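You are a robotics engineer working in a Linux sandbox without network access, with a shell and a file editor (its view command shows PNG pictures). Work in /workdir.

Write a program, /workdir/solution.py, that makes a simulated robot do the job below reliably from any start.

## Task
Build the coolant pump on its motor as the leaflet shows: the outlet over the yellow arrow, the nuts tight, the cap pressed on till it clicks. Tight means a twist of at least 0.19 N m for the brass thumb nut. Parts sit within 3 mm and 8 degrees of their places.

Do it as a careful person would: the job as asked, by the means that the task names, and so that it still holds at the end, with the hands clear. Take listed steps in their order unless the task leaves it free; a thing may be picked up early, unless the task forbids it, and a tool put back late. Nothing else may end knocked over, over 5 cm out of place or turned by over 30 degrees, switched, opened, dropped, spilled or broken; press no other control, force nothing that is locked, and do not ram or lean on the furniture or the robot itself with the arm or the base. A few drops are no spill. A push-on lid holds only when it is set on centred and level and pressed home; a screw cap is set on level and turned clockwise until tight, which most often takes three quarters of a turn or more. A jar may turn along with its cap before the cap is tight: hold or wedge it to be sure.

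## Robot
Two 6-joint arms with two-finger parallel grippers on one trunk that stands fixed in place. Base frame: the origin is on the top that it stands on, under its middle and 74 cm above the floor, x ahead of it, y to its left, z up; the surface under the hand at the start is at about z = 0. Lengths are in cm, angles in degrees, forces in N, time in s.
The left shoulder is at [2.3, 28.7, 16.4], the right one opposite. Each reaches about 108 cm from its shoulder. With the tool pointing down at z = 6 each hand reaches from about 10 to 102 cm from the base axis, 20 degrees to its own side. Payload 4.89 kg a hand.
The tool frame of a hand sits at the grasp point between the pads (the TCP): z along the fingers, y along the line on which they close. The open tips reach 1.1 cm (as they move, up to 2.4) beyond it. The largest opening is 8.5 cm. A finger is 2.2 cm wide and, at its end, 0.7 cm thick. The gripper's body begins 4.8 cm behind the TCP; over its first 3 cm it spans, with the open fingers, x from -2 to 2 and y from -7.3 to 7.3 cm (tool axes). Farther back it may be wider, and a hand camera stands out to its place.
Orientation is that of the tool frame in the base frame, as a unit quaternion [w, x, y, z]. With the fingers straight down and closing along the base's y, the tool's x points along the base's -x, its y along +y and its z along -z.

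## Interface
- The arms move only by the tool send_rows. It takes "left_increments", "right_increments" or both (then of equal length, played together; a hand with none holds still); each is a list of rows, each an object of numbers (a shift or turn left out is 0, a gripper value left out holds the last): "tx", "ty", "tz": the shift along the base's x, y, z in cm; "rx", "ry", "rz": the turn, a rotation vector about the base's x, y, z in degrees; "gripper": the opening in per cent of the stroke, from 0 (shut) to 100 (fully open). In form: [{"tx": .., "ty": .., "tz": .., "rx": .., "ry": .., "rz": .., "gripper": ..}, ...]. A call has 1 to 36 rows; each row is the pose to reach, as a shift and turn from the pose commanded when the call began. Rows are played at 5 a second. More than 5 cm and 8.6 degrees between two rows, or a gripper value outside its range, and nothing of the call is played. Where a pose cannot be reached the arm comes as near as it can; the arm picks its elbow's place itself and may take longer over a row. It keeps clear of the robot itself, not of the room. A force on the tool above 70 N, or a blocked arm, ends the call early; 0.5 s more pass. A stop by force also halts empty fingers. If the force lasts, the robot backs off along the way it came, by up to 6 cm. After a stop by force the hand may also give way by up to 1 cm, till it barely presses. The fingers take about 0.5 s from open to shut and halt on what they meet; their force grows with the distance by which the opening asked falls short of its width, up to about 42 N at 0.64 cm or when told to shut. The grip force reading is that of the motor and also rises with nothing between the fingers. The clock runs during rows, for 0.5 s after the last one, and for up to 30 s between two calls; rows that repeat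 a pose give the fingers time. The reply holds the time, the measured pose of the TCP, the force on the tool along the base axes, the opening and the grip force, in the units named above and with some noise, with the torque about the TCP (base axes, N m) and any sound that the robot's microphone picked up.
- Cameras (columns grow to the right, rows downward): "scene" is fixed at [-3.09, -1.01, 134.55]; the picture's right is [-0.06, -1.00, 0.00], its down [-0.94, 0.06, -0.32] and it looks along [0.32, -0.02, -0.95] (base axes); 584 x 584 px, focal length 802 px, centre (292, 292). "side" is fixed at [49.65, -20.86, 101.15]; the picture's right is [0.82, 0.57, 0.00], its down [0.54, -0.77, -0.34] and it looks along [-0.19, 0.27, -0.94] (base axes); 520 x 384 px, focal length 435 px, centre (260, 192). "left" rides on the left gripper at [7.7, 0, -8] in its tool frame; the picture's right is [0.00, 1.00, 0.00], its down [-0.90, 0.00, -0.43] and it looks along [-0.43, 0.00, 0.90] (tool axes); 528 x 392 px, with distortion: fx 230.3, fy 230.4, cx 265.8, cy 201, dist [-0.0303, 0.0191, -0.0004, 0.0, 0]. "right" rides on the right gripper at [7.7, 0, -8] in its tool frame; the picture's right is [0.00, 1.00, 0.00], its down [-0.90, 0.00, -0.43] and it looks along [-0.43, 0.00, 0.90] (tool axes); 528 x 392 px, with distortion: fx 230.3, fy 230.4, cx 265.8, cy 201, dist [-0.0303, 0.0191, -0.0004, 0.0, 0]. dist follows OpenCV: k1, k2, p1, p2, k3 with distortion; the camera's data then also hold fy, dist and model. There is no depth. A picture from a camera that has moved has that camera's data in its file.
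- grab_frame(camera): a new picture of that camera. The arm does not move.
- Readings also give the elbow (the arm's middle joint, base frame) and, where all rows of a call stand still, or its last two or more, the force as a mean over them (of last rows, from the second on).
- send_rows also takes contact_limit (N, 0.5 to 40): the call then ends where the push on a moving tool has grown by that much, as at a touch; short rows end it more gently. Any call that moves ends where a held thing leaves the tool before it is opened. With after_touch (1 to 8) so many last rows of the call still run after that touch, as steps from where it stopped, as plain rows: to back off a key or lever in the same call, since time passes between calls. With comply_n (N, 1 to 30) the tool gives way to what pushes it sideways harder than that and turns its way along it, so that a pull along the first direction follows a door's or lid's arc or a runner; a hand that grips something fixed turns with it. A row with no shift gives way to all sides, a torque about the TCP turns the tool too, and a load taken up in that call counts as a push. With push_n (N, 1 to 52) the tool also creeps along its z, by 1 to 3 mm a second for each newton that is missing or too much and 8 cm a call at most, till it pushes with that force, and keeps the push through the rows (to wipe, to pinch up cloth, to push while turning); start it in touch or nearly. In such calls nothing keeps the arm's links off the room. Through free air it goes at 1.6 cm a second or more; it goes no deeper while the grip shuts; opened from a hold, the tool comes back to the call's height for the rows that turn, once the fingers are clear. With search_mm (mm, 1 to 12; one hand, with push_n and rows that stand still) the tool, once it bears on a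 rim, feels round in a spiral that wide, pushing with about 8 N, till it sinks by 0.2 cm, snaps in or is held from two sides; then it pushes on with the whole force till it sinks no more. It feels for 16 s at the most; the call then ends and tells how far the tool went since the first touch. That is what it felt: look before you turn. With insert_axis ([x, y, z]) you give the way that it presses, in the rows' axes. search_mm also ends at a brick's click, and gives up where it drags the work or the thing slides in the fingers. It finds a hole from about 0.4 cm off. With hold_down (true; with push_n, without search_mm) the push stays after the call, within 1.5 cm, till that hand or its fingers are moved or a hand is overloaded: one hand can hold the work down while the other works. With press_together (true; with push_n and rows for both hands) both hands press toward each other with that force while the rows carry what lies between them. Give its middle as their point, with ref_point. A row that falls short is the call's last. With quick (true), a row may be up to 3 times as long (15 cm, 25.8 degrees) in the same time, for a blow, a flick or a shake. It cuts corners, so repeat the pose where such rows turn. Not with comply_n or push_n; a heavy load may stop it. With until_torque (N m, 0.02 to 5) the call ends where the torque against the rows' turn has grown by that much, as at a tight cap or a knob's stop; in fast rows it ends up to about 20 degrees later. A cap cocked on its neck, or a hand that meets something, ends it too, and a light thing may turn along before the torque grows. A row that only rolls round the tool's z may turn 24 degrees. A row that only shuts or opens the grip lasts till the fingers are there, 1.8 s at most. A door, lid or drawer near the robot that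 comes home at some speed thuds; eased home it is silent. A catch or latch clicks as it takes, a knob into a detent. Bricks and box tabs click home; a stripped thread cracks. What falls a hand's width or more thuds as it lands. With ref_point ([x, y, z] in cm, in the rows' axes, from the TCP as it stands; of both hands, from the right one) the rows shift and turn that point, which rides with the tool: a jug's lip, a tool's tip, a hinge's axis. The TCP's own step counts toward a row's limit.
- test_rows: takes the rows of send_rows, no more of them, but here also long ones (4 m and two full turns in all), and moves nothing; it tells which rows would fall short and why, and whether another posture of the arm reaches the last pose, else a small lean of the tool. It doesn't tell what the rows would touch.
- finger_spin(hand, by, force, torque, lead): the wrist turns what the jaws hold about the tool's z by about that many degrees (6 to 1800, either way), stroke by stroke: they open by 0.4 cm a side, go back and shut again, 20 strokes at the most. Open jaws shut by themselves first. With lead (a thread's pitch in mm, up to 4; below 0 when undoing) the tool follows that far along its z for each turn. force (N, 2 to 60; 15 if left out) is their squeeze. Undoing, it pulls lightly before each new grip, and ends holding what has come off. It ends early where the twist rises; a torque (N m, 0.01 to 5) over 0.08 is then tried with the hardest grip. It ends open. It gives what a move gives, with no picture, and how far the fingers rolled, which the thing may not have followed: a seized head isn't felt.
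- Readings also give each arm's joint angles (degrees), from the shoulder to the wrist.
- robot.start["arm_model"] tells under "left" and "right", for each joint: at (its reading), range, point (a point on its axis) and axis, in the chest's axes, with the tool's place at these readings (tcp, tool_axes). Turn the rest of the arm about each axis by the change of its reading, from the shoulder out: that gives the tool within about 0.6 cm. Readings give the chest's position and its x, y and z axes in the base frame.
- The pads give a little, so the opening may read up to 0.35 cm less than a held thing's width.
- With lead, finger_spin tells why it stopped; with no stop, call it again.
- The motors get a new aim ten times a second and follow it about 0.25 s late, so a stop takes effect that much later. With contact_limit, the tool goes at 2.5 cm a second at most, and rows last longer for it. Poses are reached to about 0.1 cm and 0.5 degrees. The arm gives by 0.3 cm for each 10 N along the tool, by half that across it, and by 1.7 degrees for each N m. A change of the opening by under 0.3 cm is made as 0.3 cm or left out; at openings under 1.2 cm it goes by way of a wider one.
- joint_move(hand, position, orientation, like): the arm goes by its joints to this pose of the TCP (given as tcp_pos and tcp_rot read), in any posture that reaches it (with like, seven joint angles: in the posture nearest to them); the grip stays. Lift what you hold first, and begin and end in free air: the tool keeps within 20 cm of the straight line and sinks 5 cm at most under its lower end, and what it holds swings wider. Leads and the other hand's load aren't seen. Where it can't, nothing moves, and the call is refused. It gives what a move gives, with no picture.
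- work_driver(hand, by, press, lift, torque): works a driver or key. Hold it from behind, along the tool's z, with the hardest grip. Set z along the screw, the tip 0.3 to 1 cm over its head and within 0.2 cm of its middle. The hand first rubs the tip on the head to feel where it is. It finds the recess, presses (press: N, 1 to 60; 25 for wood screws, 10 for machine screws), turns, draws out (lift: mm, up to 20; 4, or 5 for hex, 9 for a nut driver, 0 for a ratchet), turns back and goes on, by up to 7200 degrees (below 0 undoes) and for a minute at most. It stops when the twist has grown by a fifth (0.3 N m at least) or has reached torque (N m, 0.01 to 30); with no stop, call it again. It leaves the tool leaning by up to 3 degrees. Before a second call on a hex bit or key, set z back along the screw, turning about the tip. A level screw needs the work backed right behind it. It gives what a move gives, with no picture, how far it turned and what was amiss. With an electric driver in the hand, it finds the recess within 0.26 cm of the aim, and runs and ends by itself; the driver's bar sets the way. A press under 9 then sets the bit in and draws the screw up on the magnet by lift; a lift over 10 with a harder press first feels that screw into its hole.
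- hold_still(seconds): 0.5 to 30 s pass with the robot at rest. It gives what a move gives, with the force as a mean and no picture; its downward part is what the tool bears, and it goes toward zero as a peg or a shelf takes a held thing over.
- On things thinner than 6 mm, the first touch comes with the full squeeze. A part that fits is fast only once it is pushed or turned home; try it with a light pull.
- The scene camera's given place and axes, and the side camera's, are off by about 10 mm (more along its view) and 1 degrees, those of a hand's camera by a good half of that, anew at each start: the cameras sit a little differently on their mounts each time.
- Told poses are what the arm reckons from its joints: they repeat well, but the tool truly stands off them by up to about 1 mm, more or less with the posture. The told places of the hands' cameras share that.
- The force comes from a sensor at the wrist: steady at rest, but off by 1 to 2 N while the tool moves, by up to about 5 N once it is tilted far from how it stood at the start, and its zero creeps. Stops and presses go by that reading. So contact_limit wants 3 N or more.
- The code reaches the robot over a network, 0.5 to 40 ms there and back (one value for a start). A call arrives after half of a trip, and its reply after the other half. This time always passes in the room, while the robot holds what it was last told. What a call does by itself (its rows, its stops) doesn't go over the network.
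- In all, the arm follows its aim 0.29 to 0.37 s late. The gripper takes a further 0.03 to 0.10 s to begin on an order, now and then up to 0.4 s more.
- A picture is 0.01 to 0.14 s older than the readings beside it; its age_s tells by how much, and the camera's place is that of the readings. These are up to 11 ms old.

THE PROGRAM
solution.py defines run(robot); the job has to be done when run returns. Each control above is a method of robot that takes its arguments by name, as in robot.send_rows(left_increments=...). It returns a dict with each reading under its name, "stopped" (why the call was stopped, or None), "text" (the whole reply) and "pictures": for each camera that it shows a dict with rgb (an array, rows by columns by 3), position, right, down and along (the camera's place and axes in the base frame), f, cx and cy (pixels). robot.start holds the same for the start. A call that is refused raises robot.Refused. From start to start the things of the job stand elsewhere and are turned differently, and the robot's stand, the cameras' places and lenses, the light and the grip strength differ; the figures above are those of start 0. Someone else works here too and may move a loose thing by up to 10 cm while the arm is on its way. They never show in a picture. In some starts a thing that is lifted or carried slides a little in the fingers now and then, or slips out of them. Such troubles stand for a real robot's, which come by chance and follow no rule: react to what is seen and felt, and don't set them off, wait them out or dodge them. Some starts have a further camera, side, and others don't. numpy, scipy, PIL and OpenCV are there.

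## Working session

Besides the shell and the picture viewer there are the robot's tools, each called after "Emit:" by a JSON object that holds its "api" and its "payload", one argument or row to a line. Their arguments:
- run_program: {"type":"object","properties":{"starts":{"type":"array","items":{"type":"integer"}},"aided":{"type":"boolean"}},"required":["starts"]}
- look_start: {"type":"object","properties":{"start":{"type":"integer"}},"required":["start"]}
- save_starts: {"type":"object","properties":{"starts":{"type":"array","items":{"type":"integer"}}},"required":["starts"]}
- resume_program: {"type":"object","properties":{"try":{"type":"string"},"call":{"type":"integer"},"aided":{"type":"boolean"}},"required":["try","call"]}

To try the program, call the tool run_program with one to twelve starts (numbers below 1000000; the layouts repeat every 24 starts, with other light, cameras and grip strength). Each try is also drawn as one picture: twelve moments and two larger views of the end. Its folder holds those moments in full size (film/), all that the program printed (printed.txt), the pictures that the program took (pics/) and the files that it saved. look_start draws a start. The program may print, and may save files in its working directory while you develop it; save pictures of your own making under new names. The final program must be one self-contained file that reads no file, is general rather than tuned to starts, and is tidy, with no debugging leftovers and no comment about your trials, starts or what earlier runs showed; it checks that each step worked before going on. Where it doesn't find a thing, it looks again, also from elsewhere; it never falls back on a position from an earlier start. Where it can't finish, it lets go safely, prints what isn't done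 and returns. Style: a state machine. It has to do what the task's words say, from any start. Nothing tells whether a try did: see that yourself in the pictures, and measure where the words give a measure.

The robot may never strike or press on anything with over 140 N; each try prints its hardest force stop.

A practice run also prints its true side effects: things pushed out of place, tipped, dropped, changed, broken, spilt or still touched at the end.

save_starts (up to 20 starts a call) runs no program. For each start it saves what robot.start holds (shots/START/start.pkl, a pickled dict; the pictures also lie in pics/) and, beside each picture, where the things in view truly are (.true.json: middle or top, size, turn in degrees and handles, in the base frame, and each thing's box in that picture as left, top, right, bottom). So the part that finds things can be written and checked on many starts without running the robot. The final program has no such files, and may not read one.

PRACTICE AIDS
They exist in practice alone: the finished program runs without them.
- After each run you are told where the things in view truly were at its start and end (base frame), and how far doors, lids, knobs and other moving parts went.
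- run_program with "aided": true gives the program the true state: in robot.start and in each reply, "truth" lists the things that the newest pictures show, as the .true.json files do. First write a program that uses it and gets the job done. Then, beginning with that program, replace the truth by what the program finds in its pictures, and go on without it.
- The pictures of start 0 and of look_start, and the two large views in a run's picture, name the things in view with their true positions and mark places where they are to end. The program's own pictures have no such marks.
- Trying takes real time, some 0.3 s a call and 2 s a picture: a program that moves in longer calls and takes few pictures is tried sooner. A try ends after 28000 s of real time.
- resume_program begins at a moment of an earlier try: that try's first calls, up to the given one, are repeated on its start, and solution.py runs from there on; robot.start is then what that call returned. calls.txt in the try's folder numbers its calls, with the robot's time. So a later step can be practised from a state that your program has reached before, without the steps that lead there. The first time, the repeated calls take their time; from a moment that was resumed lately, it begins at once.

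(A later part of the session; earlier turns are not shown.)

Emit:
{"api": "run_program", "payload": {
  "starts": [1,2,3,4,5,6,7,8,9,10,11,12],
  "aided": true
}}

```text
start 1: the program did not end by itself; ended at 40 s after 44 calls; force stops 0; side effects: none; picture: runs/027_start1/film.png
truly, at the start (base frame, cm): pump motor middle [23.5, 12.5, 8.9], turned -93.0 degrees; white rear casing middle [22.5, 31.5, 2.1], turned 32.0 degrees; ceramic spindle middle [40.9, 38.3, 3.4], turned -87.0 degrees; carbon thrust ring middle [39.1, 33.7, 1.7], turned -87.0 degrees; carbon thrust ring middle [43.3, 33.9, 1.7], turned -87.0 degrees; green impeller middle [20.4, 45.6, 1.5], turned 177.0 degrees; red casing seal middle [41.4, 27.3, 1.6], turned -87.0 degrees; black front casing middle [23.2, -17.9, 2.3], turned 113.0 degrees; brass inlet strainer middle [51.4, 22.5, 1.1], turned 172.0 degrees; brass thumb nut middle [31.7, 20.2, 0.8], turned 177.0 degrees; brass thumb nut middle [40.8, -20.6, 0.8], turned -53.0 degrees; brass thumb nut middle [24.2, 1.1, 0.8], turned 121.0 degrees; orange inlet cap middle [39.7, 2.0, 0.9], turned 56.0 degrees; pump leaflet middle [69.6, 7.0, 13.3], turned -94.0 degrees; pump parts board middle [41.1, 34.3, 1.1], turned -87.0 degrees
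truly, at the end (base frame, cm): pump motor middle [23.5, 12.5, 8.9], turned -93.0 degrees; white rear casing middle [22.5, 31.5, 2.1], turned 32.0 degrees; ceramic spindle middle [40.9, 38.3, 3.4], turned -87.0 degrees; carbon thrust ring middle [39.1, 33.7, 1.7], turned -87.0 degrees; carbon thrust ring middle [43.3, 33.9, 1.7], turned -87.0 degrees; green impeller middle [20.4, 45.6, 1.5], turned 177.0 degrees; red casing seal middle [41.4, 27.3, 1.6], turned -87.0 degrees; black front casing middle [23.2, -17.9, 2.3], turned 113.0 degrees; brass inlet strainer middle [51.4, 22.5, 1.1], turned 172.0 degrees; brass thumb nut middle [31.7, 20.2, 0.8], turned 177.0 degrees; brass thumb nut middle [40.8, -20.6, 0.8], turned -53.0 degrees; brass thumb nut middle [24.2, 1.1, 0.8], turned 121.0 degrees; orange inlet cap middle [39.7, 2.0, 0.9], turned 56.0 degrees

start 2: the program ran to its end; ended at 1828 s after 1636 calls; force stops 0; side effects: none; picture: runs/027_start2/film.png
truly, at the start (base frame, cm): pump motor middle [18.7, 8.9, 8.9], turned -19.0 degrees; white rear casing middle [23.1, 39.5, 2.1], turned 3.0 degrees; ceramic spindle middle [33.0, 30.5, 3.4], turned -91.0 degrees; carbon thrust ring middle [30.9, 26.0, 1.7], turned -91.0 degrees; carbon thrust ring middle [35.1, 26.0, 1.7], turned -91.0 degrees; green impeller middle [23.2, 29.4, 1.5], turned -63.0 degrees; red casing seal middle [32.9, 19.5, 1.6], turned -91.0 degrees; black front casing middle [37.6, -14.3, 2.3], turned 79.0 degrees; brass inlet strainer middle [45.5, 23.6, 1.1], turned -72.0 degrees; brass thumb nut middle [45.6, -29.9, 0.8], turned 76.0 degrees; brass thumb nut middle [14.3, -16.2, 0.8], turned 161.0 degrees; brass thumb nut middle [32.2, 4.4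, 0.8], turned -179.0 degrees; orange inlet cap middle [19.9, -23.8, 0.9], turned -117.0 degrees; pump leaflet middle [61.6, 6.4, 13.3], turned -87.0 degrees; pump parts board middle [32.9, 26.5, 1.1], turned -91.0 degrees
truly, at the end (base frame, cm): pump motor middle [18.7, 8.9, 8.9], turned -22.0 degrees; white rear casing middle [19.1, 8.2, 11.5], turned 11.0 degrees; carbon thrust ring middle [19.1, 8.2, 10.9], turned -167.0 degrees; green impeller middle [19.1, 8.2, 12.7], turned -68.0 degrees; red casing seal middle [19.1, 8.2, 13.3], turned -83.0 degrees; black front casing middle [20.1, 9.0, 15.8], turned -22.0 degrees; brass inlet strainer middle [19.1, 8.1, 17.7], turned -125.0 degrees; brass thumb nut middle [20.8, 12.3, 16.8], turned 81.0 degrees; brass thumb nut middle [21.8, 4.6, 16.8], turned 167.0 degrees; brass thumb nut middle [14.6, 7.6, 16.8], turned 77.0 degrees; orange inlet cap middle [19.1, 8.1, 18.3], turned -94.0 degrees; pump parts board middle [32.9, 26.5, 1.1], turned -91.0 degrees
Setback: thumb nut 1 does not get tight.
Setback: thumb nut 1 does not get tight.
Setback: thumb nut 2 does not get tight.
Setback: thumb nut 2 does not get tight.
Setback: no hand gets over the pump.
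Setback: no hand gets over the pump.
Setback: no hand gets over the pump.
Setback: no hand gets over the pump.
Setback: no hand gets over the pump.
Setback: no hand gets over the pump.
Setback: no hand gets over the pump.
Setback: no hand gets over the pump.
Setback: no hand gets over the pump.
Not done: the cap is not made fast.

start 3: the program ran to its end; ended at 544 s after 511 calls; force stops 0; side effects: none; picture: runs/027_start3/film.png
truly, at the start (base frame, cm): pump motor middle [29.1, 15.6, 8.9], turned 78.0 degrees; white rear casing middle [8.4, 28.3, 2.1], turned 88.0 degrees; ceramic spindle middle [36.1, 43.1, 3.4], turned -87.0 degrees; carbon thrust ring middle [34.3, 38.5, 1.7], turned -87.0 degrees; carbon thrust ring middle [38.5, 38.7, 1.7], turned -87.0 degrees; green impeller middle [27.6, 43.7, 1.5], turned -109.0 degrees; red casing seal middle [36.6, 32.1, 1.6], turned -87.0 degrees; black front casing middle [9.5, -13.3, 2.3], turned -166.0 degrees; brass inlet strainer middle [41.4, 18.9, 1.1], turned 56.0 degrees; brass thumb nut middle [29.4, 4.9, 0.8], turned 108.0 degrees; brass thumb nut middle [48.7, 3.7, 0.8], turned 47.0 degrees; brass thumb nut middle [47.0, -13.5, 0.8], turned -51.0 degrees; orange inlet cap middle [33.9, -21.7, 0.9], turned -162.0 degrees; pump leaflet middle [63.2, 4.6, 13.3], turned -93.0 degrees; pump parts board middle [36.3, 39.1, 1.1], turned -87.0 degrees
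truly, at the end (base frame, cm): pump motor middle [29.1, 15.6, 8.9], turned 78.0 degrees; white rear casing middle [29.6, 16.1, 11.6], turned 62.0 degrees; ceramic spindle middle [29.6, 16.2, 12.7], turned -122.0 degrees; carbon thrust ring middle [29.6, 16.1, 11.0], turned -121.0 degrees; green impeller middle [29.5, 16.2, 12.7], turned -133.0 degrees; red casing seal middle [29.7, 16.1, 13.3], turned -89.0 degrees; black front casing middle [28.7, 17.0, 15.8], turned 78.0 degrees; brass inlet strainer middle [41.4, 18.9, 1.1], turned 56.0 degrees; brass thumb nut middle [31.0, 11.8, 17.4], turned 110.0 degrees; brass thumb nut middle [25.3, 17.0, 17.4], turned 60.0 degrees; brass thumb nut middle [36.7, -20.9, 1.2], turned -164.0 degrees; orange inlet cap middle [33.9, -21.7, 0.9], turned -162.0 degrees; pump leaflet middle [63.2, 4.6, 13.3], turned -93.0 degrees
Setback: stopped in row 4 (right hand): the held thing left the tool; the commanded pose is now the measured one.
Setback: the thumb nut 3 is not where it was.
Setback: the thumb nut 3 is not between the fingers.
Setback: the thumb nut 3 is not between the fingers.
Setback: the thumb nut 3 is not between the fingers.
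Setback: the thumb nut 3 is not between the fingers.
Setback: the thumb nut 3 is not between the fingers.
Setback: the thumb nut 3 is not between the fingers.
Setback: the thumb nut 3 is not between the fingers.
Setback: the thumb nut 3 is not between the fingers.
Not done: the thumb nut 1 is not made fast.
Not done: the thumb nut 2 is not made fast.
Not done: the thumb nut 3 is not fitted.
Not done: the strainer is not fitted.
Not done: the cap is not fitted.

start 4: the program did not end by itself; ended at 38 s after 44 calls; force stops 0; side effects: none; picture: runs/027_start4/film.png
truly, at the start (base frame, cm): pump motor middle [34.4, -21.9, 8.9], turned 14.0 degrees; white rear casing middle [22.5, -9.2, 2.1], turned 67.0 degrees; ceramic spindle middle [14.1, 13.2, 3.4], turned -29.0 degrees; carbon thrust ring middle [17.0, 9.3, 1.7], turned -29.0 degrees; carbon thrust ring middle [19.1, 13.0, 1.7], turned -29.0 degrees; green impeller middle [-5.1, 11.3, 1.5], turned -2.0 degrees; red casing seal middle [23.7, 7.9, 1.6], turned -29.0 degrees; black front casing middle [13.8, -29.3, 2.3], turned 56.0 degrees; brass inlet strainer middle [30.0, -1.7, 1.1], turned -178.0 degrees; brass thumb nut middle [49.8, -42.7, 0.8], turned 159.0 degrees; brass thumb nut middle [8.9, -10.5, 0.8], turned -47.0 degrees; brass thumb nut middle [45.3, -13.0, 0.8], turned 64.0 degrees; orange inlet cap middle [59.2, -35.4, 0.9], turned -56.0 degrees; pump leaflet middle [55.3, 2.1, 13.3], turned -42.0 degrees
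truly, at the end (base frame, cm): pump motor middle [34.4, -21.9, 8.9], turned 14.0 degrees; white rear casing middle [22.5, -9.2, 2.1], turned 67.0 degrees; ceramic spindle middle [14.1, 13.2, 3.4], turned -29.0 degrees; carbon thrust ring middle [17.0, 9.3, 1.7], turned -29.0 degrees; carbon thrust ring middle [19.1, 13.0, 1.7], turned -29.0 degrees; green impeller middle [-5.1, 11.3, 1.5], turned -2.0 degrees; red casing seal middle [23.7, 7.9, 1.6], turned -29.0 degrees; black front casing middle [13.8, -29.3, 2.3], turned 56.0 degrees; brass inlet strainer middle [30.0, -1.7, 1.1], turned -178.0 degrees; brass thumb nut middle [49.8, -42.7, 0.8], turned 159.0 degrees; brass thumb nut middle [8.9, -10.5, 0.8], turned -47.0 degrees; brass thumb nut middle [45.3, -13.0, 0.8], turned 64.0 degrees; orange inlet cap middle [59.2, -35.4, 0.9], turned -56.0 degrees

start 5: the program ran to its end; ended at 924 s after 723 calls; force stops 0; side effects: none; picture: runs/027_start5/film.png
truly, at the start (base frame, cm): pump motor middle [18.6, -0.3, 8.9], turned 49.0 degrees; white rear casing middle [42.9, -13.4, 2.1], turned 122.0 degrees; ceramic spindle middle [33.0, 19.4, 3.4], turned -82.0 degrees; carbon thrust ring middle [31.7, 14.7, 1.7], turned -82.0 degrees; carbon thrust ring middle [35.8, 15.2, 1.7], turned -82.0 degrees; green impeller middle [43.9, 38.0, 1.5], turned -178.0 degrees; red casing seal middle [34.5, 8.5, 1.6], turned -82.0 degrees; black front casing middle [16.6, -17.2, 2.3], turned 91.0 degrees; brass inlet strainer middle [52.8, 25.4, 1.1], turned -39.0 degrees; brass thumb nut middle [34.9, -4.6, 0.8], turned -79.0 degrees; brass thumb nut middle [28.6, -39.2, 0.8], turned 4.0 degrees; brass thumb nut middle [41.8, 0.8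, 0.8], turned -174.0 degrees; orange inlet cap middle [43.2, -24.2, 0.9], turned -29.0 degrees; pump leaflet middle [62.7, -2.8, 13.3], turned -92.0 degrees; pump parts board middle [33.6, 15.4, 1.1], turned -82.0 degrees
truly, at the end (base frame, cm): pump motor middle [18.3, -1.0, 8.9], turned 51.0 degrees; white rear casing middle [19.1, -0.9, 11.6], turned 128.0 degrees; ceramic spindle middle [19.0, -0.9, 12.7], turned -84.0 degrees; carbon thrust ring middle [19.0, -0.9, 14.4], turned -24.0 degrees; carbon thrust ring middle [19.0, -0.9, 11.0], turned -89.0 degrees; green impeller middle [19.0, -0.8, 12.7], turned -171.0 degrees; red casing seal middle [19.1, -0.9, 13.3], turned -114.0 degrees; black front casing middle [18.6, 0.3, 15.8], turned 51.0 degrees; brass inlet strainer middle [52.8, 25.4, 1.1], turned -39.0 degrees; brass thumb nut middle [23.3, 0.8, 16.8], turned -64.0 degrees; brass thumb nut middle [18.4, -5.3, 16.9], turned 60.0 degrees; brass thumb nut middle [15.6, 1.9, 16.8], turned 171.0 degrees; orange inlet cap middle [43.2, -24.2, 0.9], turned -29.0 degrees; pump parts board middle [33.6, 15.4, 1.1], turned -82.0 degrees
Setback: the left arm fell short.
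Setback: the left arm fell short.
Setback: the left arm fell short.
Setback: the left arm fell short.
Setback: the left arm fell short.
Setback: the left arm fell short.
Setback: the left arm fell short.
Setback: the left arm fell short.
Setback: the left arm fell short.
Not done: the thumb nut 1 is not made fast.
Not done: the thumb nut 2 is not made fast.
Not done: the thumb nut 3 is not made fast.
Not done: the strainer is not fitted.
Not done: the cap is not fitted.

start 6: the program ran to its end; ended at 945 s after 755 calls; force stops 0; side effects: none; picture: runs/027_start6/film.png
truly, at the start (base frame, cm): pump motor middle [21.4, -7.9, 8.9], turned 85.0 degrees; white rear casing middle [39.2, 45.4, 2.1], turned 36.0 degrees; ceramic spindle middle [22.3, 29.8, 3.4], turned -90.0 degrees; carbon thrust ring middle [20.3, 25.3, 1.7], turned -90.0 degrees; carbon thrust ring middle [24.5, 25.3, 1.7], turned -90.0 degrees; green impeller middle [51.3, 23.3, 1.5], turned 171.0 degrees; red casing seal middle [22.3, 18.8, 1.6], turned -90.0 degrees; black front casing middle [15.0, -22.9, 2.3], turned 18.0 degrees; brass inlet strainer middle [7.3, 4.9, 1.1], turned 50.0 degrees; brass thumb nut middle [33.5, -12.2, 0.8], turned 131.0 degrees; brass thumb nut middle [30.0, -37.1, 0.8], turned 41.0 degrees; brass thumb nut middle [35.0, -3.8, 0.8], turned -3.0 degrees; orange inlet cap middle [27.3, -23.5, 0.9], turned -40.0 degrees; pump leaflet middle [62.5, -5.6, 13.3], turned -88.0 degrees
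truly, at the end (base frame, cm): pump motor middle [21.8, -8.3, 8.9], turned 88.0 degrees; white rear casing middle [22.2, -7.8, 11.5], turned 15.0 degrees; green impeller middle [22.2, -7.8, 12.7], turned 157.0 degrees; red casing seal middle [22.2, -7.8, 13.3], turned -106.0 degrees; black front casing middle [21.2, -7.1, 15.8], turned 88.0 degrees; brass inlet strainer middle [22.3, -7.7, 17.7], turned 50.0 degrees; brass thumb nut middle [24.4, -11.7, 16.8], turned 131.0 degrees; brass thumb nut middle [17.8, -7.6, 16.8], turned 23.0 degrees; brass thumb nut middle [24.7, -4.0, 16.8], turned -148.0 degrees; orange inlet cap middle [22.3, -7.8, 18.3], turned -41.0 degrees; pump parts board middle [22.3, 25.8, 1.1], turned -90.0 degrees; pump leaflet middle [62.5, -5.6, 13.3], turned -88.0 degrees
Setback: the impeller is not gripped as planned.
Setback: stopped in row 4 (left hand): the held thing left the tool; the commanded pose is now the measured one.
Setback: no hand gets over the pump.
Setback: no hand gets over the pump.
Setback: no hand gets over the pump.
Setback: no hand gets over the pump.
Setback: no hand gets over the pump.
Setback: no hand gets over the pump.
Setback: no hand gets over the pump.
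Setback: no hand gets over the pump.
Setback: no hand gets over the pump.
Not done: the cap is not made fast.

start 7: the program ran to its end; ended at 915 s after 730 calls; force stops 0; side effects: none; picture: runs/027_start7/film.png
truly, at the start (base frame, cm): pump motor middle [20.3, -10.1, 8.9], turned 170.0 degrees; white rear casing middle [6.7, -14.2, 2.1], turned 137.0 degrees; ceramic spindle middle [7.2, 11.5, 3.4], turned -50.0 degrees; carbon thrust ring middle [8.6, 6.8, 1.7], turned -50.0 degrees; carbon thrust ring middle [11.8, 9.5, 1.7], turned -50.0 degrees; green impeller middle [9.8, 25.9, 1.5], turned -3.0 degrees; red casing seal middle [14.3, 3.1, 1.6], turned -50.0 degrees; black front casing middle [14.5, -28.9, 2.3], turned 114.0 degrees; brass inlet strainer middle [28.8, 16.9, 1.1], turned -36.0 degrees; brass thumb nut middle [56.3, -22.6, 0.8], turned 91.0 degrees; brass thumb nut middle [33.5, -20.0, 0.8], turned 2.0 degrees; brass thumb nut middle [28.8, -2.0, 0.8], turned -5.0 degrees; orange inlet cap middle [34.1, -6.7, 0.9], turned -15.0 degrees; pump leaflet middle [55.3, 0.7, 13.3], turned -47.0 degrees
truly, at the end (base frame, cm): pump motor middle [20.2, -10.2, 8.9], turned 167.0 degrees; white rear casing middle [19.7, -9.6, 11.6], turned 123.0 degrees; ceramic spindle middle [19.7, -9.6, 12.7], turned -89.0 degrees; carbon thrust ring middle [19.7, -9.7, 14.4], turned -71.0 degrees; carbon thrust ring middle [19.7, -9.7, 10.9], turned -96.0 degrees; green impeller middle [19.7, -9.7, 12.7], turned 32.0 degrees; red casing seal middle [19.7, -9.6, 13.3], turned -28.0 degrees; black front casing middle [18.9, -10.5, 15.8], turned 168.0 degrees; brass inlet strainer middle [19.8, -9.5, 17.7], turned -110.0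 degrees; brass thumb nut middle [18.7, -13.9, 16.8], turned -108.0 degrees; brass thumb nut middle [16.4, -6.5, 16.8], turned 34.0 degrees; brass thumb nut middle [24.0, -8.2, 16.9], turned -3.0 degrees; orange inlet cap middle [19.8, -9.5, 18.3], turned 62.0 degrees; pump parts board middle [9.8, 8.4, 1.1], turned -50.0 degrees; pump leaflet middle [55.3, 0.7, 13.3], turned -47.0 degrees
Setback: no hand gets over the pump.
Setback: no hand gets over the pump.
Setback: no hand gets over the pump.
Setback: no hand gets over the pump.
Setback: no hand gets over the pump.
Setback: no hand gets over the pump.
Setback: no hand gets over the pump.
Setback: no hand gets over the pump.
Setback: no hand gets over the pump.
Not done: the cap is not made fast.

start 8: the program ran to its end; ended at 1260 s after 1040 calls; force stops 0; side effects: none; picture: runs/027_start8/film.png
truly, at the start (base frame, cm): pump motor middle [23.2, -14.7, 8.9], turned 177.0 degrees; white rear casing middle [-3.9, -17.4, 2.1], turned -64.0 degrees; ceramic spindle middle [8.5, 5.7, 3.4], turned -45.0 degrees; carbon thrust ring middle [10.3, 1.1, 1.7], turned -45.0 degrees; carbon thrust ring middle [13.2, 4.0, 1.7], turned -45.0 degrees; green impeller middle [8.4, 19.0, 1.5], turned -33.0 degrees; red casing seal middle [16.3, -2.1, 1.6], turned -45.0 degrees; black front casing middle [32.5, -34.6, 2.3], turned -54.0 degrees; brass inlet strainer middle [7.9, -6.9, 1.1], turned 49.0 degrees; brass thumb nut middle [49.2, -52.6, 0.8], turned 177.0 degrees; brass thumb nut middle [39.0, -21.5, 0.8], turned -180.0 degrees; brass thumb nut middle [18.4, -24.6, 0.8], turned -35.0 degrees; orange inlet cap middle [54.7, -38.7, 0.9], turned -4.0 degrees; pump leaflet middle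 [48.2, -2.6, 13.3], turned -55.0 degrees
truly, at the end (base frame, cm): pump motor middle [23.1, -14.6, 8.9], turned 178.0 degrees; white rear casing middle [22.5, -14.0, 11.5], turned -170.0 degrees; carbon thrust ring middle [22.4, -14.0, 14.4], turned -138.0 degrees; carbon thrust ring middle [22.5, -14.1, 10.9], turned -86.0 degrees; green impeller middle [22.4, -14.0, 12.7], turned -76.0 degrees; red casing seal middle [22.5, -14.0, 13.3], turned -107.0 degrees; black front casing middle [21.9, -15.1, 15.8], turned 178.0 degrees; brass inlet strainer middle [22.6, -14.1, 17.7], turned 33.0 degrees; brass thumb nut middle [26.5, -12.0, 16.8], turned 154.0 degrees; brass thumb nut middle [18.7, -11.7, 16.8], turned -153.0 degrees; brass thumb nut middle [22.4, -18.6, 16.8], turned -67.0 degrees; orange inlet cap middle [22.5, -14.1, 18.3], turned 39.0 degrees; pump leaflet middle [48.2, -2.6, 13.3], turned -55.0 degrees; pump parts board middle [11.3, 2.8, 1.1], turned -45.0 degrees
Setback: thumb nut 2 does not get tight.
Setback: the left arm fell short.
Setback: no hand gets over the pump.
Setback: no hand gets over the pump.
Setback: no hand gets over the pump.
Setback: no hand gets over the pump.
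Setback: no hand gets over the pump.
Setback: no hand gets over the pump.
Setback: no hand gets over the pump.
Setback: no hand gets over the pump.
Setback: no hand gets over the pump.
Not done: the cap is not made fast.

start 9: the program ran to its end; ended at 864 s after 678 calls; force stops 0; side effects: none; picture: runs/027_start9/film.png
truly, at the start (base frame, cm): pump motor middle [34.0, 19.8, 8.9], turned -179.0 degrees; white rear casing middle [13.5, 22.1, 2.1], turned 63.0 degrees; ceramic spindle middle [35.0, 43.0, 3.4], turned -90.0 degrees; carbon thrust ring middle [33.0, 38.5, 1.7], turned -90.0 degrees; carbon thrust ring middle [37.2, 38.5, 1.7], turned -90.0 degrees; green impeller middle [23.7, 51.6, 1.5], turned -175.0 degrees; red casing seal middle [35.0, 32.0, 1.6], turned -90.0 degrees; black front casing middle [18.4, -2.3, 2.3], turned -71.0 degrees; brass inlet strainer middle [43.1, 43.1, 1.1], turned -60.0 degrees; brass thumb nut middle [18.4, -13.6, 0.8], turned 28.0 degrees; brass thumb nut middle [47.7, 8.5, 0.8], turned 142.0 degrees; brass thumb nut middle [45.4, 13.1, 0.8], turned -89.0 degrees; orange inlet cap middle [29.5, 0.0, 0.9], turned 29.0 degrees; pump leaflet middle [61.8, 20.5, 13.3], turned -91.0 degrees
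truly, at the end (base frame, cm): pump motor middle [34.0, 19.9, 8.9], turned 179.0 degrees; white rear casing middle [33.5, 20.4, 11.5], turned 77.0 degrees; carbon thrust ring middle [33.5, 20.3, 10.9], turned -78.0 degrees; green impeller middle [33.5, 20.3, 12.7], turned 48.0 degrees; red casing seal middle [33.5, 20.4, 13.3], turned -163.0 degrees; black front casing middle [32.9, 19.4, 15.8], turned 179.0 degrees; brass inlet strainer middle [33.5, 20.4, 17.7], turned -105.0 degrees; brass thumb nut middle [29.6, 22.7, 16.8], turned 72.0 degrees; brass thumb nut middle [33.4, 15.9, 16.8], turned 102.0 degrees; brass thumb nut middle [37.4, 22.6, 16.8], turned 179.0 degrees; orange inlet cap middle [33.5, 20.5, 18.3], turned 59.0 degrees; pump parts board middle [35.0, 39.0, 1.1], turned -90.0 degrees; pump leaflet middle [61.8, 20.5, 13.3], turned -91.0 degrees
Setback: no hand gets over the pump.
Setback: no hand gets over the pump.
Setback: no hand gets over the pump.
Setback: no hand gets over the pump.
Setback: no hand gets over the pump.
Setback: no hand gets over the pump.
Setback: no hand gets over the pump.
Setback: no hand gets over the pump.
Setback: no hand gets over the pump.
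Not done: the cap is not made fast.

start 10: the program did not end by itself; ended at 39 s after 44 calls; force stops 0; side effects: none; picture: runs/027_start10/film.png
truly, at the start (base frame, cm): pump motor middle [24.5, 25.9, 8.9], turned 88.0 degrees; white rear casing middle [12.6, 17.0, 2.1], turned 92.0 degrees; ceramic spindle middle [35.0, 43.0, 3.4], turned -90.0 degrees; carbon thrust ring middle [33.0, 38.5, 1.7], turned -90.0 degrees; carbon thrust ring middle [37.2, 38.5, 1.7], turned -90.0 degrees; green impeller middle [24.7, 12.8, 1.5], turned 166.0 degrees; red casing seal middle [35.0, 32.0, 1.6], turned -90.0 degrees; black front casing middle [19.1, -2.4, 2.3], turned -177.0 degrees; brass inlet strainer middle [41.2, 24.4, 1.1], turned 10.0 degrees; brass thumb nut middle [27.7, -1.8, 0.8], turned 93.0 degrees; brass thumb nut middle [28.6, 5.5, 0.8], turned -123.0 degrees; brass thumb nut middle [44.9, 1.2, 0.8], turned -49.0 degrees; orange inlet cap middle [30.8, -10.5, 0.9], turned -16.0 degrees; pump parts board middle [35.0, 39.0, 1.1], turned -90.0 degrees; pump leaflet middle [60.6, 27.4, 13.3], turned -85.0 degrees
truly, at the end (base frame, cm): pump motor middle [24.5, 25.9, 8.9], turned 88.0 degrees; white rear casing middle [12.6, 17.0, 2.1], turned 92.0 degrees; ceramic spindle middle [35.0, 43.0, 3.4], turned -90.0 degrees; carbon thrust ring middle [33.0, 38.5, 1.7], turned -90.0 degrees; carbon thrust ring middle [37.2, 38.5, 1.7], turned -90.0 degrees; green impeller middle [24.7, 12.8, 1.5], turned 166.0 degrees; red casing seal middle [35.0, 32.0, 1.6], turned -90.0 degrees; black front casing middle [19.1, -2.4, 2.3], turned -177.0 degrees; brass inlet strainer middle [41.2, 24.4, 1.1], turned 10.0 degrees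; brass thumb nut middle [27.7, -1.8, 0.8], turned 93.0 degrees; brass thumb nut middle [28.6, 5.5, 0.8], turned -123.0 degrees; brass thumb nut middle [44.9, 1.2, 0.8], turned -49.0 degrees; orange inlet cap middle [30.8, -10.5, 0.9], turned -16.0 degrees

start 11: the program ran to its end; ended at 886 s after 695 calls; force stops 0; side effects: none; picture: runs/027_start11/film.png
truly, at the start (base frame, cm): pump motor middle [44.3, -20.5, 8.9], turned -79.0 degrees; white rear casing middle [28.3, 26.5, 2.1], turned 99.0 degrees; ceramic spindle middle [41.5, 19.9, 3.4], turned -75.0 degrees; carbon thrust ring middle [40.8, 15.1, 1.7], turned -75.0 degrees; carbon thrust ring middle [44.8, 16.2, 1.7], turned -75.0 degrees; green impeller middle [23.0, 8.0, 1.5], turned -6.0 degrees; red casing seal middle [44.4, 9.3, 1.6], turned -75.0 degrees; black front casing middle [44.2, -36.5, 2.3], turned -105.0 degrees; brass inlet strainer middle [29.9, 1.0, 1.1], turned 121.0 degrees; brass thumb nut middle [31.4, -6.6, 0.8], turned 178.0 degrees; brass thumb nut middle [28.8, -27.1, 0.8], turned -22.0 degrees; brass thumb nut middle [44.5, -6.3, 0.8], turned -115.0 degrees; orange inlet cap middle [21.8, -17.7, 0.9], turned -91.0 degrees; pump leaflet middle [62.5, 8.7, 13.3], turned -87.0 degrees; pump parts board middle [42.6, 16.1, 1.1], turned -75.0 degrees
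truly, at the end (base frame, cm): pump motor middle [44.3, -20.6, 8.9], turned -81.0 degrees; white rear casing middle [44.0, -21.3, 11.5], turned 49.0 degrees; ceramic spindle middle [44.0, -21.3, 12.7], turned -114.0 degrees; carbon thrust ring middle [44.1, -21.3, 14.4], turned -112.0 degrees; carbon thrust ring middle [44.0, -21.3, 10.9], turned -103.0 degrees; green impeller middle [44.0, -21.3, 12.7], turned -58.0 degrees; red casing seal middle [43.9, -21.2, 13.3], turned -92.0 degrees; black front casing middle [45.1, -21.6, 15.8], turned -80.0 degrees; brass inlet strainer middle [43.9, -21.2, 17.7], turned 86.0 degrees; brass thumb nut middle [41.1, -17.8, 16.8], turned 157.0 degrees; brass thumb nut middle [42.3, -25.5, 16.9], turned -39.0 degrees; brass thumb nut middle [48.3, -20.5, 16.8], turned -24.0 degrees; orange inlet cap middle [43.9, -21.2, 18.3], turned -83.0 degrees; pump leaflet middle [62.5, 8.7, 13.3], turned -87.0 degrees
Setback: no hand gets over the pump.
Setback: no hand gets over the pump.
Setback: no hand gets over the pump.
Setback: no hand gets over the pump.
Setback: no hand gets over the pump.
Setback: no hand gets over the pump.
Setback: no hand gets over the pump.
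Setback: no hand gets over the pump.
Setback: no hand gets over the pump.
Not done: the cap is not made fast.

start 12: the program ran to its end; ended at 969 s after 750 calls; force stops 0; side effects: none; picture: runs/027_start12/film.png
truly, at the start (base frame, cm): pump motor middle [30.5, -10.1, 8.9], turned -31.0 degrees; white rear casing middle [12.0, -15.3, 2.1], turned 82.0 degrees; ceramic spindle middle [12.4, 12.4, 3.4], turned -44.0 degrees; carbon thrust ring middle [14.2, 7.8, 1.7], turned -44.0 degrees; carbon thrust ring middle [17.1, 10.8, 1.7], turned -44.0 degrees; green impeller middle [17.2, -25.4, 1.5], turned 108.0 degrees; red casing seal middle [20.3, 4.7, 1.6], turned -44.0 degrees; black front casing middle [28.1, -40.9, 2.3], turned 16.0 degrees; brass inlet strainer middle [30.7, 3.9, 1.1], turned 104.0 degrees; brass thumb nut middle [50.0, -18.6, 0.8], turned 112.0 degrees; brass thumb nut middle [44.0, -42.5, 0.8], turned 5.0 degrees; brass thumb nut middle [44.5, -17.0, 0.8], turned -177.0 degrees; orange inlet cap middle [36.5, -0.1, 0.9], turned 143.0 degrees; pump leaflet middle [50.6, 7.0, 13.3], turned -43.0 degrees; pump parts board middle [15.2, 9.6, 1.1], turned -44.0 degrees
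truly, at the end (base frame, cm): pump motor middle [30.5, -10.0, 8.9], turned -33.0 degrees; white rear casing middle [30.7, -10.8, 11.5], turned 94.0 degrees; carbon thrust ring middle [30.6, -10.7, 14.4], turned -48.0 degrees; carbon thrust ring middle [30.6, -10.7, 10.9], turned 8.0 degrees; green impeller middle [30.6, -10.8, 12.7], turned 133.0 degrees; red casing seal middle [30.7, -10.7, 13.3], turned -78.0 degrees; black front casing middle [31.9, -10.1, 15.8], turned -33.0 degrees; brass inlet strainer middle [30.8, -10.7, 17.7], turned 133.0 degrees; brass thumb nut middle [33.2, -7.0, 16.8], turned -140.0 degrees; brass thumb nut middle [26.3, -10.5, 16.9], turned 56.0 degrees; brass thumb nut middle [32.8, -14.8, 16.9], turned -175.0 degrees; orange inlet cap middle [30.8, -10.7, 18.3], turned 125.0 degrees; pump leaflet middle [50.6, 7.0, 13.3], turned -43.0 degrees; pump parts board middle [15.2, 9.6, 1.1], turned -44.0 degrees
Setback: no hand gets over the pump.
Setback: no hand gets over the pump.
Setback: no hand gets over the pump.
Setback: no hand gets over the pump.
Setback: no hand gets over the pump.
Setback: no hand gets over the pump.
Setback: no hand gets over the pump.
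Setback: no hand gets over the pump.
Setback: no hand gets over the pump.
Not done: the cap is not made fast.
```

```bash
cd /workdir/runs; for s in 1 4 10; do tail -3 027_start$s/log.txt | cut -c1-200; cat 027_start$s/printed.txt | tail -3; done; free -m; nproc; for s in 2 3 5 6 7 8 9 11 12; do tail -1 027_start$s/log.txt; done; cat /sys/fs/cgroup/memory.max /sys/fs/cgroup/memory.events 2>/dev/null
```

```text
  44   40.2   search NUT 0.70@24.2,1.0 0.70@40.8,-20.5 0.69@51.5,22.8 0.67@31.8,20.2 0.18@57.5,-54.8 0.17@-7.2,-23.0
  44   40.2   fit NUT 10v q 0.71 [24.21 1.09 0.00] moved [-0.04 0.09 0.00] yaw 0.00 tilt 0.00 true 24.20 1.10 z[0.0, 1.5] yaw 121 tilt 0
  44   40.2   fit NUT 10v q 0.78 [40.82 -20.53 0.00] moved [0.07 -0.03 0.00] yaw 0.00 tilt 0.00 true 40.80 -20.60 z[0.0, 1.5] yaw -53 tilt 0
  44   38.0   fit NUT 10v q 0.50 [30.06 -1.69 0.00] moved [0.06 0.06 0.00] yaw 0.00 tilt 0.00 true 45.30 -13.00 z[0.0, 1.5] yaw 64 tilt 0
  44   38.0   fit NUT 10v q 0.78 [49.76 -42.73 0.00] moved [0.01 0.02 0.00] yaw 0.00 tilt 0.00 true 49.80 -42.70 z[0.0, 1.5] yaw 159 tilt 0
  44   38.0   fit NUT 10v q 0.50 [49.30 -41.92 0.00] moved [0.30 -0.17 0.00] yaw 0.00 tilt 0.00 true 49.80 -42.70 z[0.0, 1.5] yaw 159 tilt 0
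  44   38.7   search REAR 0.75@12.5,17.0
  44   38.7   search IMPELLER 0.84@24.8,12.8
  44   38.7   search CAP 0.88@30.5,-10.2
               total        used        free      shared  buff/cache   available
Mem:            3984         347        3440          13         424        3637
Swap:              0           0           0
2
1636 1827.5 END real 7578
 511  544.1 END real 1113
 723  924.4 END real 2304
 755  944.6 END real 2845
 730  915.1 END real 2786
1040 1259.7 END real 4122
 678  864.5 END real 2497
 695  885.5 END real 2801
 750  968.7 END real 2974
```

```bash
cd /workdir/runs; grep -n -B14 -A6 "TEXT" 027_start3/log.txt | cut -c1-330 | head -40; echo; grep -n -B12 -A3 "SETBACK" 027_start6/log.txt | cut -c1-230 | head -50
```

```text
459- 284  330.3 STATE choose thumb nut 1 right real 800
460- 284  330.3 STATE pick thumb nut 2 right real 800
461- 286  334.3    > r 12 {'tx': 21.68, 'ty': -30.54, 'tz': -12.7, 'rx': 0.12, 'ry': 0.19, 'rz': -47.33}  [46.93 -13.51 10.46] F [0.20 1.20 0.30] Tz 0.00 w 3.87 
462- 287  334.3   look right
463- 287  334.3   search NUT 0.79@47.0,-13.5
464- 287  334.3   fit NUT 1v q 0.69 [46.97 -13.52 0.00] moved [0.03 -0.03 0.00] yaw 0.00 tilt 0.00 true 47.00 -13.50 z[0.0, 1.5] yaw -51 tilt 0
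465- 287  334.3   fit NUT 1v q 0.69 [46.97 -13.52 0.00] moved [0.01 -0.05 0.00] yaw 0.00 tilt 0.00 true 47.00 -13.50 z[0.0, 1.5] yaw -51 tilt 0
466- 288  335.2    > r 1 {'tx': 0.03, 'ty': -0.03}  [46.92 -13.48 10.48] F [0.30 0.90 0.10] Tz 0.01 w 3.87 
467- 289  339.1    > r 16 {'tz': -7.5} {'contact_limit': 8} [46.97 -13.54 3.01] F [0.20 -0.50 0.90] Tz 0.02 w 3.87 
468- 290  339.1   look right
469- 290  339.1   fit NUT 1v q 0.56 [46.98 -13.58 0.00] moved [0.01 -0.06 0.00] yaw 0.00 tilt 0.00 true 47.00 -13.50 z[0.0, 1.5] yaw -51 tilt 0
470- 290  339.1   colour NUT 1.00
471- 291  340.2    > r 1 {}  [46.97 -13.54 3.01] F [0.30 -1.00 0.80] Tz 0.01 w 2.43 
472- 292  341.6    > r 4 {'tz': 5.0}  [46.93 -13.56 8.01] F [0.30 0.20 -0.60] Tz -0.01 w 0.00 stopped in row 4 (right hand): the held thing left the tool;
473: 292  341.6 TEXT time_s: 341.6 | left_tcp_pos: [-7.38, 25.52, 69.87] | left_tcp_rot: [-0.001, -0.499, 0.866, -0.001] | left_ft_force: [-0.3, 0.3, 0.0] | left_ft_torque: [-0.05, -0.06, 0.0] | left_gripper_width: 5.01 | left_grasp_force: 0.0 | left_joint angles: [89.8, -12.1, 0.0, 35.0, 23.1, 89.9, 149.6] | left_elbow: [5.3, 5
474- 292  341.6 SETBACK stopped in row 4 (right hand): the held thing left the tool; the commanded pose is now the measured one | true 47.00 -13.50 z[0.0, 1.5] yaw -51 tilt 0
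475- 292  341.6 STATE recover thumb nut 2 right real 817
476- 293  342.7    > r 1 {'gripper': 38.0}  [46.93 -13.56 8.00] F [0.30 0.30 -0.60] Tz 0.00 w 3.21 
477- 294  343.7    > r 2 {'tz': 2.49}  [46.91 -13.56 10.49] F [0.20 0.50 -0.10] Tz -0.02 w 3.21 
478- 294  343.7 STATE search thumb nut 2 right real 820
479- 296  346.0    > r 6 {'tz': 17.5, 'rx': -0.14, 'ry': 0.21}  [46.95 -13.55 28.05] F [0.70 -0.20 -0.40] Tz -0.01 w 8.49 

205- 135  171.3    > l 3 {'rx': -0.19, 'ry': -0.22, 'rz': 64.6}  [21.74 -7.32 23.17] F [0.50 0.30 -0.30] Tz 0.00 w 2.59 
206- 137  175.9    > l 19 {'tx': 29.28, 'ty': 30.8, 'tz': -12.7, 'rx': -0.19, 'ry': 0.17, 'rz': -0.07}  [50.96 23.43 10.49] F [0.10 0.20 0.20] Tz 0.00 w 5.59 
207- 138  175.9   look left
208- 138  175.9   search IMPELLER 0.85@51.3,23.3
209- 138  175.9   fit IMPELLER 1v q 0.73 [51.26 23.24 0.00] moved [0.24 -0.23 0.00] yaw 0.00 tilt 0.00 true 51.30 23.30 z[0.0, 3.0] yaw 171 tilt 0
210- 138  175.9   fit IMPELLER 1v q 0.73 [51.26 23.24 0.00] moved [-0.07 -0.09 0.00] yaw 0.00 tilt 0.00 true 51.30 23.30 z[0.0, 3.0] yaw 171 tilt 0
211- 139  176.9    > l 1 {'tx': 0.24, 'ty': -0.23}  [51.26 23.23 10.52] F [-0.10 0.30 0.50] Tz -0.02 w 5.59 
212- 140  180.1    > l 13 {'tz': -6.27} {'contact_limit': 8} [51.27 23.22 4.28] F [0.50 0.40 0.50] Tz 0.00 w 5.59 
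213- 141  180.1   look left
214- 141  180.1   fit IMPELLER 1v q 0.58 [51.26 23.27 0.00] moved [-0.00 0.03 0.00] yaw 0.00 tilt 0.00 true 51.30 23.30 z[0.0, 3.0] yaw 171 tilt 0
215- 141  180.1   colour IMPELLER 1.00
216- 142  181.2    > l 1 {}  [51.25 23.20 4.50] F [-1.70 0.50 8.30] Tz -0.03 w 3.89 
217: 142  181.2 SETBACK the impeller is not gripped as planned | true 51.30 23.30 z[0.0, 3.0] yaw 171 tilt 0
218- 142  181.2 STATE recover impeller left real 454
219- 143  182.7    > l 1 {'gripper': 56.35}  [51.24 23.20 4.49] F [-0.20 0.40 -0.20] Tz -0.01 w 4.85 
220- 144  184.1    > l 4 {'tz': 6.27}  [51.26 23.23 10.50] F [0.20 0.30 0.30] Tz -0.02 w 4.85 
--
431- 278  330.0   fit NUT 1v q 0.69 [29.93 -37.08 0.00] moved [-0.33 0.05 0.00] yaw 0.00 tilt 0.00 true 30.00 -37.10 z[0.0, 1.5] yaw 41 tilt 0
432- 278  330.0   fit NUT 1v q 0.69 [29.93 -37.08 0.00] moved [-0.06 0.03 0.00] yaw 0.00 tilt 0.00 true 30.00 -37.10 z[0.0, 1.5] yaw 41 tilt 0
433- 279  330.9    > l 1 {'tx': -0.33, 'ty': 0.05}  [29.85 -37.11 10.52] F [0.50 0.40 0.40] Tz -0.01 w 3.89 
434- 280  334.8    > l 16 {'tz': -7.5} {'contact_limit': 8} [29.86 -37.07 3.04] F [0.20 0.20 0.30] Tz 0.01 w 3.89 
435- 281  334.8   look left
436- 281  334.8   fit NUT 1v q 0.60 [29.98 -37.05 0.00] moved [0.05 0.03 0.00] yaw 0.00 tilt 0.00 true 30.00 -37.10 z[0.0, 1.5] yaw 41 tilt 0
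437- 282  335.7    > l 1 {'tx': 0.05, 'ty': 0.03}  [29.92 -37.01 3.00] F [0.50 0.30 0.50] Tz 0.00 w 3.89 
438- 283  336.5    > l 1 {'tx': 0.06, 'ty': -0.04}  [29.96 -37.12 2.99] F [0.30 0.30 0.40] Tz -0.01 w 3.89 
439- 284  337.4    > l 1 {'tx': 0.02, 'ty': 0.07, 'tz': 0.01}  [30.02 -36.99 3.00] F [0.10 0.20 0.30] Tz -0.01 w 3.89 
440- 285  338.4    > l 1 {}  [30.03 -36.99 3.01] F [0.30 0.50 0.70] Tz -0.01 w 2.48 
441- 286  340.1    > l 4 {'tz': 5.0}  [30.01 -36.99 8.05] F [0.50 0.60 -0.40] Tz -0.01 w 0.00 stopped in row 4 (left hand): the held thing left the tool; 
442- 286  340.1 TEXT time_s: 340.1 | left_tcp_pos: [30.01, -36.99, 8.05] | left_tcp_rot: [-0.002, -0.132, 0.991, 0.0] | left_ft_force: [0.5, 0.6, -0.4] | left_ft_torque: [-0.09, 0.07, -0.01] | left_gripper_width: 0.0 | left_grasp_
443: 286  340.1 SETBACK stopped in row 4 (left hand): the held thing left the tool; the commanded pose is now the measured one | true 30.00 -37.10 z[0.0, 1.5] yaw 41 tilt 0
444- 286  340.1 STATE recover thumb nut 1 left real 778
445- 287  341.1    > l 1 {'gripper': 38.0}  [30.00 -36.99 8.04] F [0.60 0.50 -0.30] Tz -0.01 w 3.18 
446- 288  342.1    > l 2 {'tz': 2.45}  [30.00 -36.99 10.52] F [0.00 0.30 -0.30] Tz -0.01 w 3.18 
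--
896- 631  858.3    > l 1 {'tx': -0.06, 'ty': -0.03, 'tz': -0.06}  [22.21 -7.76 22.57] F [-0.20 0.50 0.00] Tz 0.00 w 2.66 
897- 632  860.6    > l 7 {'tz': -2.04} {'contact_limit': 6.0} [22.22 -7.76 20.67] F [-0.40 -0.10 1.20] Tz 0.00 w 2.66 stopped in row 7 (left hand): the force on the tool changed 
898- 633  861.6    > l 1 {'gripper': 41.41}  [22.22 -7.76 20.67] F [-0.50 -0.10 0.00] Tz 0.01 w 3.51 
899- 634  862.7    > l 2 {'tz': 2.53}  [22.21 -7.78 23.22] F [-0.10 0.70 -0.10] Tz -0.01 w 3.51 
900- 634  862.7 STATE check cap left real 2724
901- 635  862.7   look left
902- 635  862.7   fit PUMP 1v q 0.59 [22.18 -7.76 0.00] moved [-0.02 0.01 0.00] yaw 118.24 tilt 0.00 true 22.37 -7.67 z[0.0, 17.8] yaw 118 tilt 0
903- 635  862.7   colour PUMP 0.86
904- 635  862.7   fit CAP 1v q 0.81 [22.17 -7.76 17.38] moved [-0.01 -0.01 0.02] yaw 118.24 tilt 0.07 true 22.30 -7.80 z[17.4, 19.2] yaw -41 tilt 0
905- 635  862.7   note seat [-0.00 0.01 0.02]
906- 635  862.7 STATE choose cap left real 2725
907- 635  862.7 STATE press_cap cap left real 2725
908: 635  862.7 SETBACK no hand gets over the pump | true 22.30 -7.80 z[17.4, 19.2] yaw -41 tilt 0
909- 635  862.7 STATE recover cap left real 2725
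910- 635  862.7 STATE search cap left real 2725
911- 637  864.3    > l 3 {'tz': 4.8, 'rx': 0.88, 'ry': -0.48}  [22.19 -7.77 28.00] F [0.20 0.80 -0.50] Tz -0.03 w 8.51 
```

```bash
cd /workdir/runs; sed -n '479,520p' 027_start3/log.txt | grep -v "    > " | cut -c1-190; grep -n "SETBACK" 027_start3/log.txt | cut -c1-200 | head -4; grep TEXT 027_start3/log.txt | cut -c700-1500; sed -n '447,470p' 027_start6/log.txt | grep "NUT" | cut -c1-190
```

```text
 297  346.0   look right
 301  348.5   look right
 305  351.1   look right
 305  351.1   search NUT 0.59@37.2,-20.8 0.60@29.7,4.4 0.08@30.4,10.7
 305  351.1   fit NUT 3v q 0.30 [36.97 -20.89 0.00] moved [-0.21 -0.08 0.00] yaw 0.00 tilt 0.00 true 36.70 -20.90 z[0.0, 2.4] yaw -164 tilt 90
 305  351.1   fit NUT 3v q 0.46 [29.86 4.41 0.00] moved [0.18 -0.03 0.00] yaw 0.00 tilt 0.00 true 29.40 4.90 z[0.0, 1.5] yaw 108 tilt 0
 305  351.1   search STRAINER 0.56@37.4,-20.8 0.74@29.7,4.4 0.14@26.2,12.7
 305  351.1   fit STRAINER 3v q 0.43 [37.47 -20.91 0.00] moved [0.04 -0.10 0.00] yaw 0.00 tilt 0.00 true 41.40 18.90 z[0.0, 2.1] yaw 56 tilt 0
 305  351.1   fit STRAINER 3v q 0.36 [29.69 4.40 0.00] moved [0.01 -0.04 0.00] yaw 0.00 tilt 0.00 true 41.40 18.90 z[0.0, 2.1] yaw 56 tilt 0
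 305  351.1 STATE choose thumb nut 2 right real 831
 305  351.1 STATE pick thumb nut 2 right real 831
 308  354.2   look right
 308  354.2   search NUT 0.73@29.3,4.9
 308  354.2   fit NUT 1v q 0.19 [29.70 4.33 0.00] moved [-0.16 -0.08 0.00] yaw 0.00 tilt 0.00 true 29.40 4.90 z[0.0, 1.5] yaw 108 tilt 0
 308  354.2   fit NUT 1v q 0.74 [29.25 4.93 0.00] moved [-0.04 0.05 0.00] yaw 0.00 tilt 0.00 true 29.40 4.90 z[0.0, 1.5] yaw 108 tilt 0
 311  359.0   look right
 311  359.0   fit NUT 1v q 0.80 [29.23 4.94 0.00] moved [-0.02 0.01 0.00] yaw 0.00 tilt 0.00 true 29.40 4.90 z[0.0, 1.5] yaw 108 tilt 0
 313  361.6 STATE place thumb nut 2 right real 848
 314  361.6   look right
 314  361.6   fit NUT 1v q 0.85 [29.21 4.93 5.00] moved [0.00 0.00 0.00] yaw 134.94 tilt 0.10 true 29.30 4.90 z[5.0, 6.5] yaw 108 tilt 0
 317  364.1   look right
 317  364.1   fit PUMP 1v q 0.47 [29.61 16.12 0.00] moved [-0.01 0.05 0.00] yaw 107.23 tilt 0.00 true 29.77 16.12 z[0.0, 17.8] yaw 108 tilt 0
 317  364.1   colour PUMP 0.80
 317  364.1   fit NUT 1v q 0.85 [30.88 11.75 20.03] moved [0.00 0.00 0.00] yaw 136.90 tilt 0.22 true 31.00 11.70 z[20.1, 21.6] yaw 110 tilt 0
 320  366.5   look right
 320  366.5   fit PUMP 1v q 0.44 [29.62 16.16 0.00] moved [0.01 0.04 0.00] yaw 107.39 tilt 0.00 true 29.77 16.12 z[0.0, 17.8] yaw 108 tilt 0
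 320  366.5   colour PUMP 0.79
 320  366.5   fit NUT 1v q 0.79 [30.91 11.80 18.55] moved [0.00 -0.00 0.00] yaw 137.40 tilt 0.27 true 31.00 11.70 z[18.6, 20.1] yaw 110 tilt 0
474: 292  341.6 SETBACK stopped in row 4 (right hand): the held thing left the tool; the commanded pose is now the measured one | true 47.00 -13.50 z[0.0, 1.5] yaw -51 tilt 0
541: 332  378.6 SETBACK the thumb nut 3 is not where it was | true 31.00 11.80 z[16.7, 18.2] yaw 110 tilt 0
579: 353  398.2 SETBACK the thumb nut 3 is not between the fingers | true 36.70 -20.90 z[0.0, 2.4] yaw -164 tilt 90
608: 372  416.0 SETBACK the thumb nut 3 is not between the fingers | true 36.70 -20.90 z[0.0, 2.4] yaw -164 tilt 90
z of: [90.0, -250.0] | chest position: [0.0, 0.02, 16.4] | chest axes: [[1.0, 0.0, 0.0], [0.0, 1.0, 0.0], [0.0, 0.0, 1.0]] | stopped in row 4 (right hand): the held thing left the tool; the commanded pose is now the measured one
 299  350.1   search NUT 0.69@30.0,-37.0 0.51@33.0,-13.0 0.19@9.0,-60.5
 299  350.1   fit NUT 3v q 0.70 [29.87 -37.08 0.00] moved [-0.14 -0.09 0.00] yaw 0.00 tilt 0.00 true 30.00 -37.10 z[0.0, 1.5] yaw 62 tilt 0
 299  350.1   fit NUT 3v q 0.27 [33.00 -12.92 0.00] moved [-0.01 0.07 0.00] yaw 0.00 tilt 0.00 true 33.50 -12.20 z[0.0, 1.5] yaw 131 tilt 0
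 302  352.5   search NUT 0.77@29.9,-37.2
 302  352.5   fit NUT 1v q 0.66 [29.91 -37.10 0.00] moved [0.03 -0.02 0.00] yaw 0.00 tilt 0.00 true 30.00 -37.10 z[0.0, 1.5] yaw 62 tilt 0
 302  352.5   fit NUT 1v q 0.66 [29.91 -37.10 0.00] moved [0.01 0.10 0.00] yaw 0.00 tilt 0.00 true 30.00 -37.10 z[0.0, 1.5] yaw 62 tilt 0
```

```bash
cd /workdir/runs; for s in 2 3 5 6 7 8 9 11 12; do echo "start $s"; grep mounts 027_start$s/log.txt | cut -c14-200; done
```

```text
start 2
 mounts [0.06 0.61 -0.93 0.34 0.16 -0.31] [-0.78 -0.39 0.21 0.11 0.97 -0.46]
 mounts [-0.75 -0.36 0.02 0.05 0.94 -0.49]
 mounts [0.02 0.61 -1.06 0.38 0.14 -0.32]
start 3
 mounts [-0.54 -0.17 0.89 0.49 -0.34 0.23] [-0.21 -0.32 -0.64 -0.06 0.17 0.30]
 mounts [-0.15 -0.36 -0.65 -0.11 0.22 0.33]
 mounts [-0.53 -0.18 0.93 0.49 -0.31 0.25]
start 5
 mounts [-0.19 0.21 0.55 0.24 0.04 -0.50] [-0.81 -0.06 0.11 0.06 -0.34 -0.50]
 mounts [-0.80 -0.04 -0.02 -0.03 -0.36 -0.51]
 mounts [-0.23 0.21 0.54 0.28 0.02 -0.51]
start 6
 mounts [-0.80 -0.70 -0.12 -0.00 0.57 -0.20] [-0.03 0.54 -0.16 -0.17 -0.39 -0.40]
 mounts [-0.80 -0.56 -0.22 0.00 0.34 -0.36]
 mounts [-0.08 0.55 -0.12 -0.19 -0.43 -0.42]
start 7
 mounts [0.02 -0.37 -0.30 -0.34 0.20 0.16] [0.01 0.29 -0.69 0.05 -0.10 0.48]
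 mounts [0.02 0.30 -0.71 0.06 -0.08 0.49]
 mounts [0.11 -0.41 -0.30 -0.45 0.35 0.25]
start 8
 mounts [-0.19 -0.46 -0.21 0.15 0.03 0.07] [0.34 0.05 0.15 0.68 -0.05 -0.29]
 mounts [0.32 0.06 0.13 0.67 -0.11 -0.32]
 mounts [-0.24 -0.42 -0.16 0.21 -0.01 0.03]
start 9
 mounts [-0.67 0.86 0.09 0.27 0.82 0.14] [1.39 0.40 -1.04 0.22 0.38 -0.25]
 mounts [1.40 0.42 -1.23 0.19 0.36 -0.27]
 mounts [-0.61 0.89 0.06 0.13 0.81 0.13]
start 11
 mounts [0.19 -0.27 -1.30 0.32 0.21 0.09] [0.76 -0.03 0.49 1.04 0.70 0.10]
 mounts [0.74 0.12 0.40 1.07 0.55 -0.02]
 mounts [0.18 -0.19 -1.39 0.25 0.12 0.02]
start 12
 mounts [-0.04 -0.37 -1.32 -0.16 0.06 -0.18] [0.14 -0.79 -0.20 0.52 0.29 0.09]
 mounts [0.14 -0.79 -0.15 0.44 0.30 0.09]
 mounts [-0.08 -0.33 -1.25 -0.11 0.02 -0.21]
```

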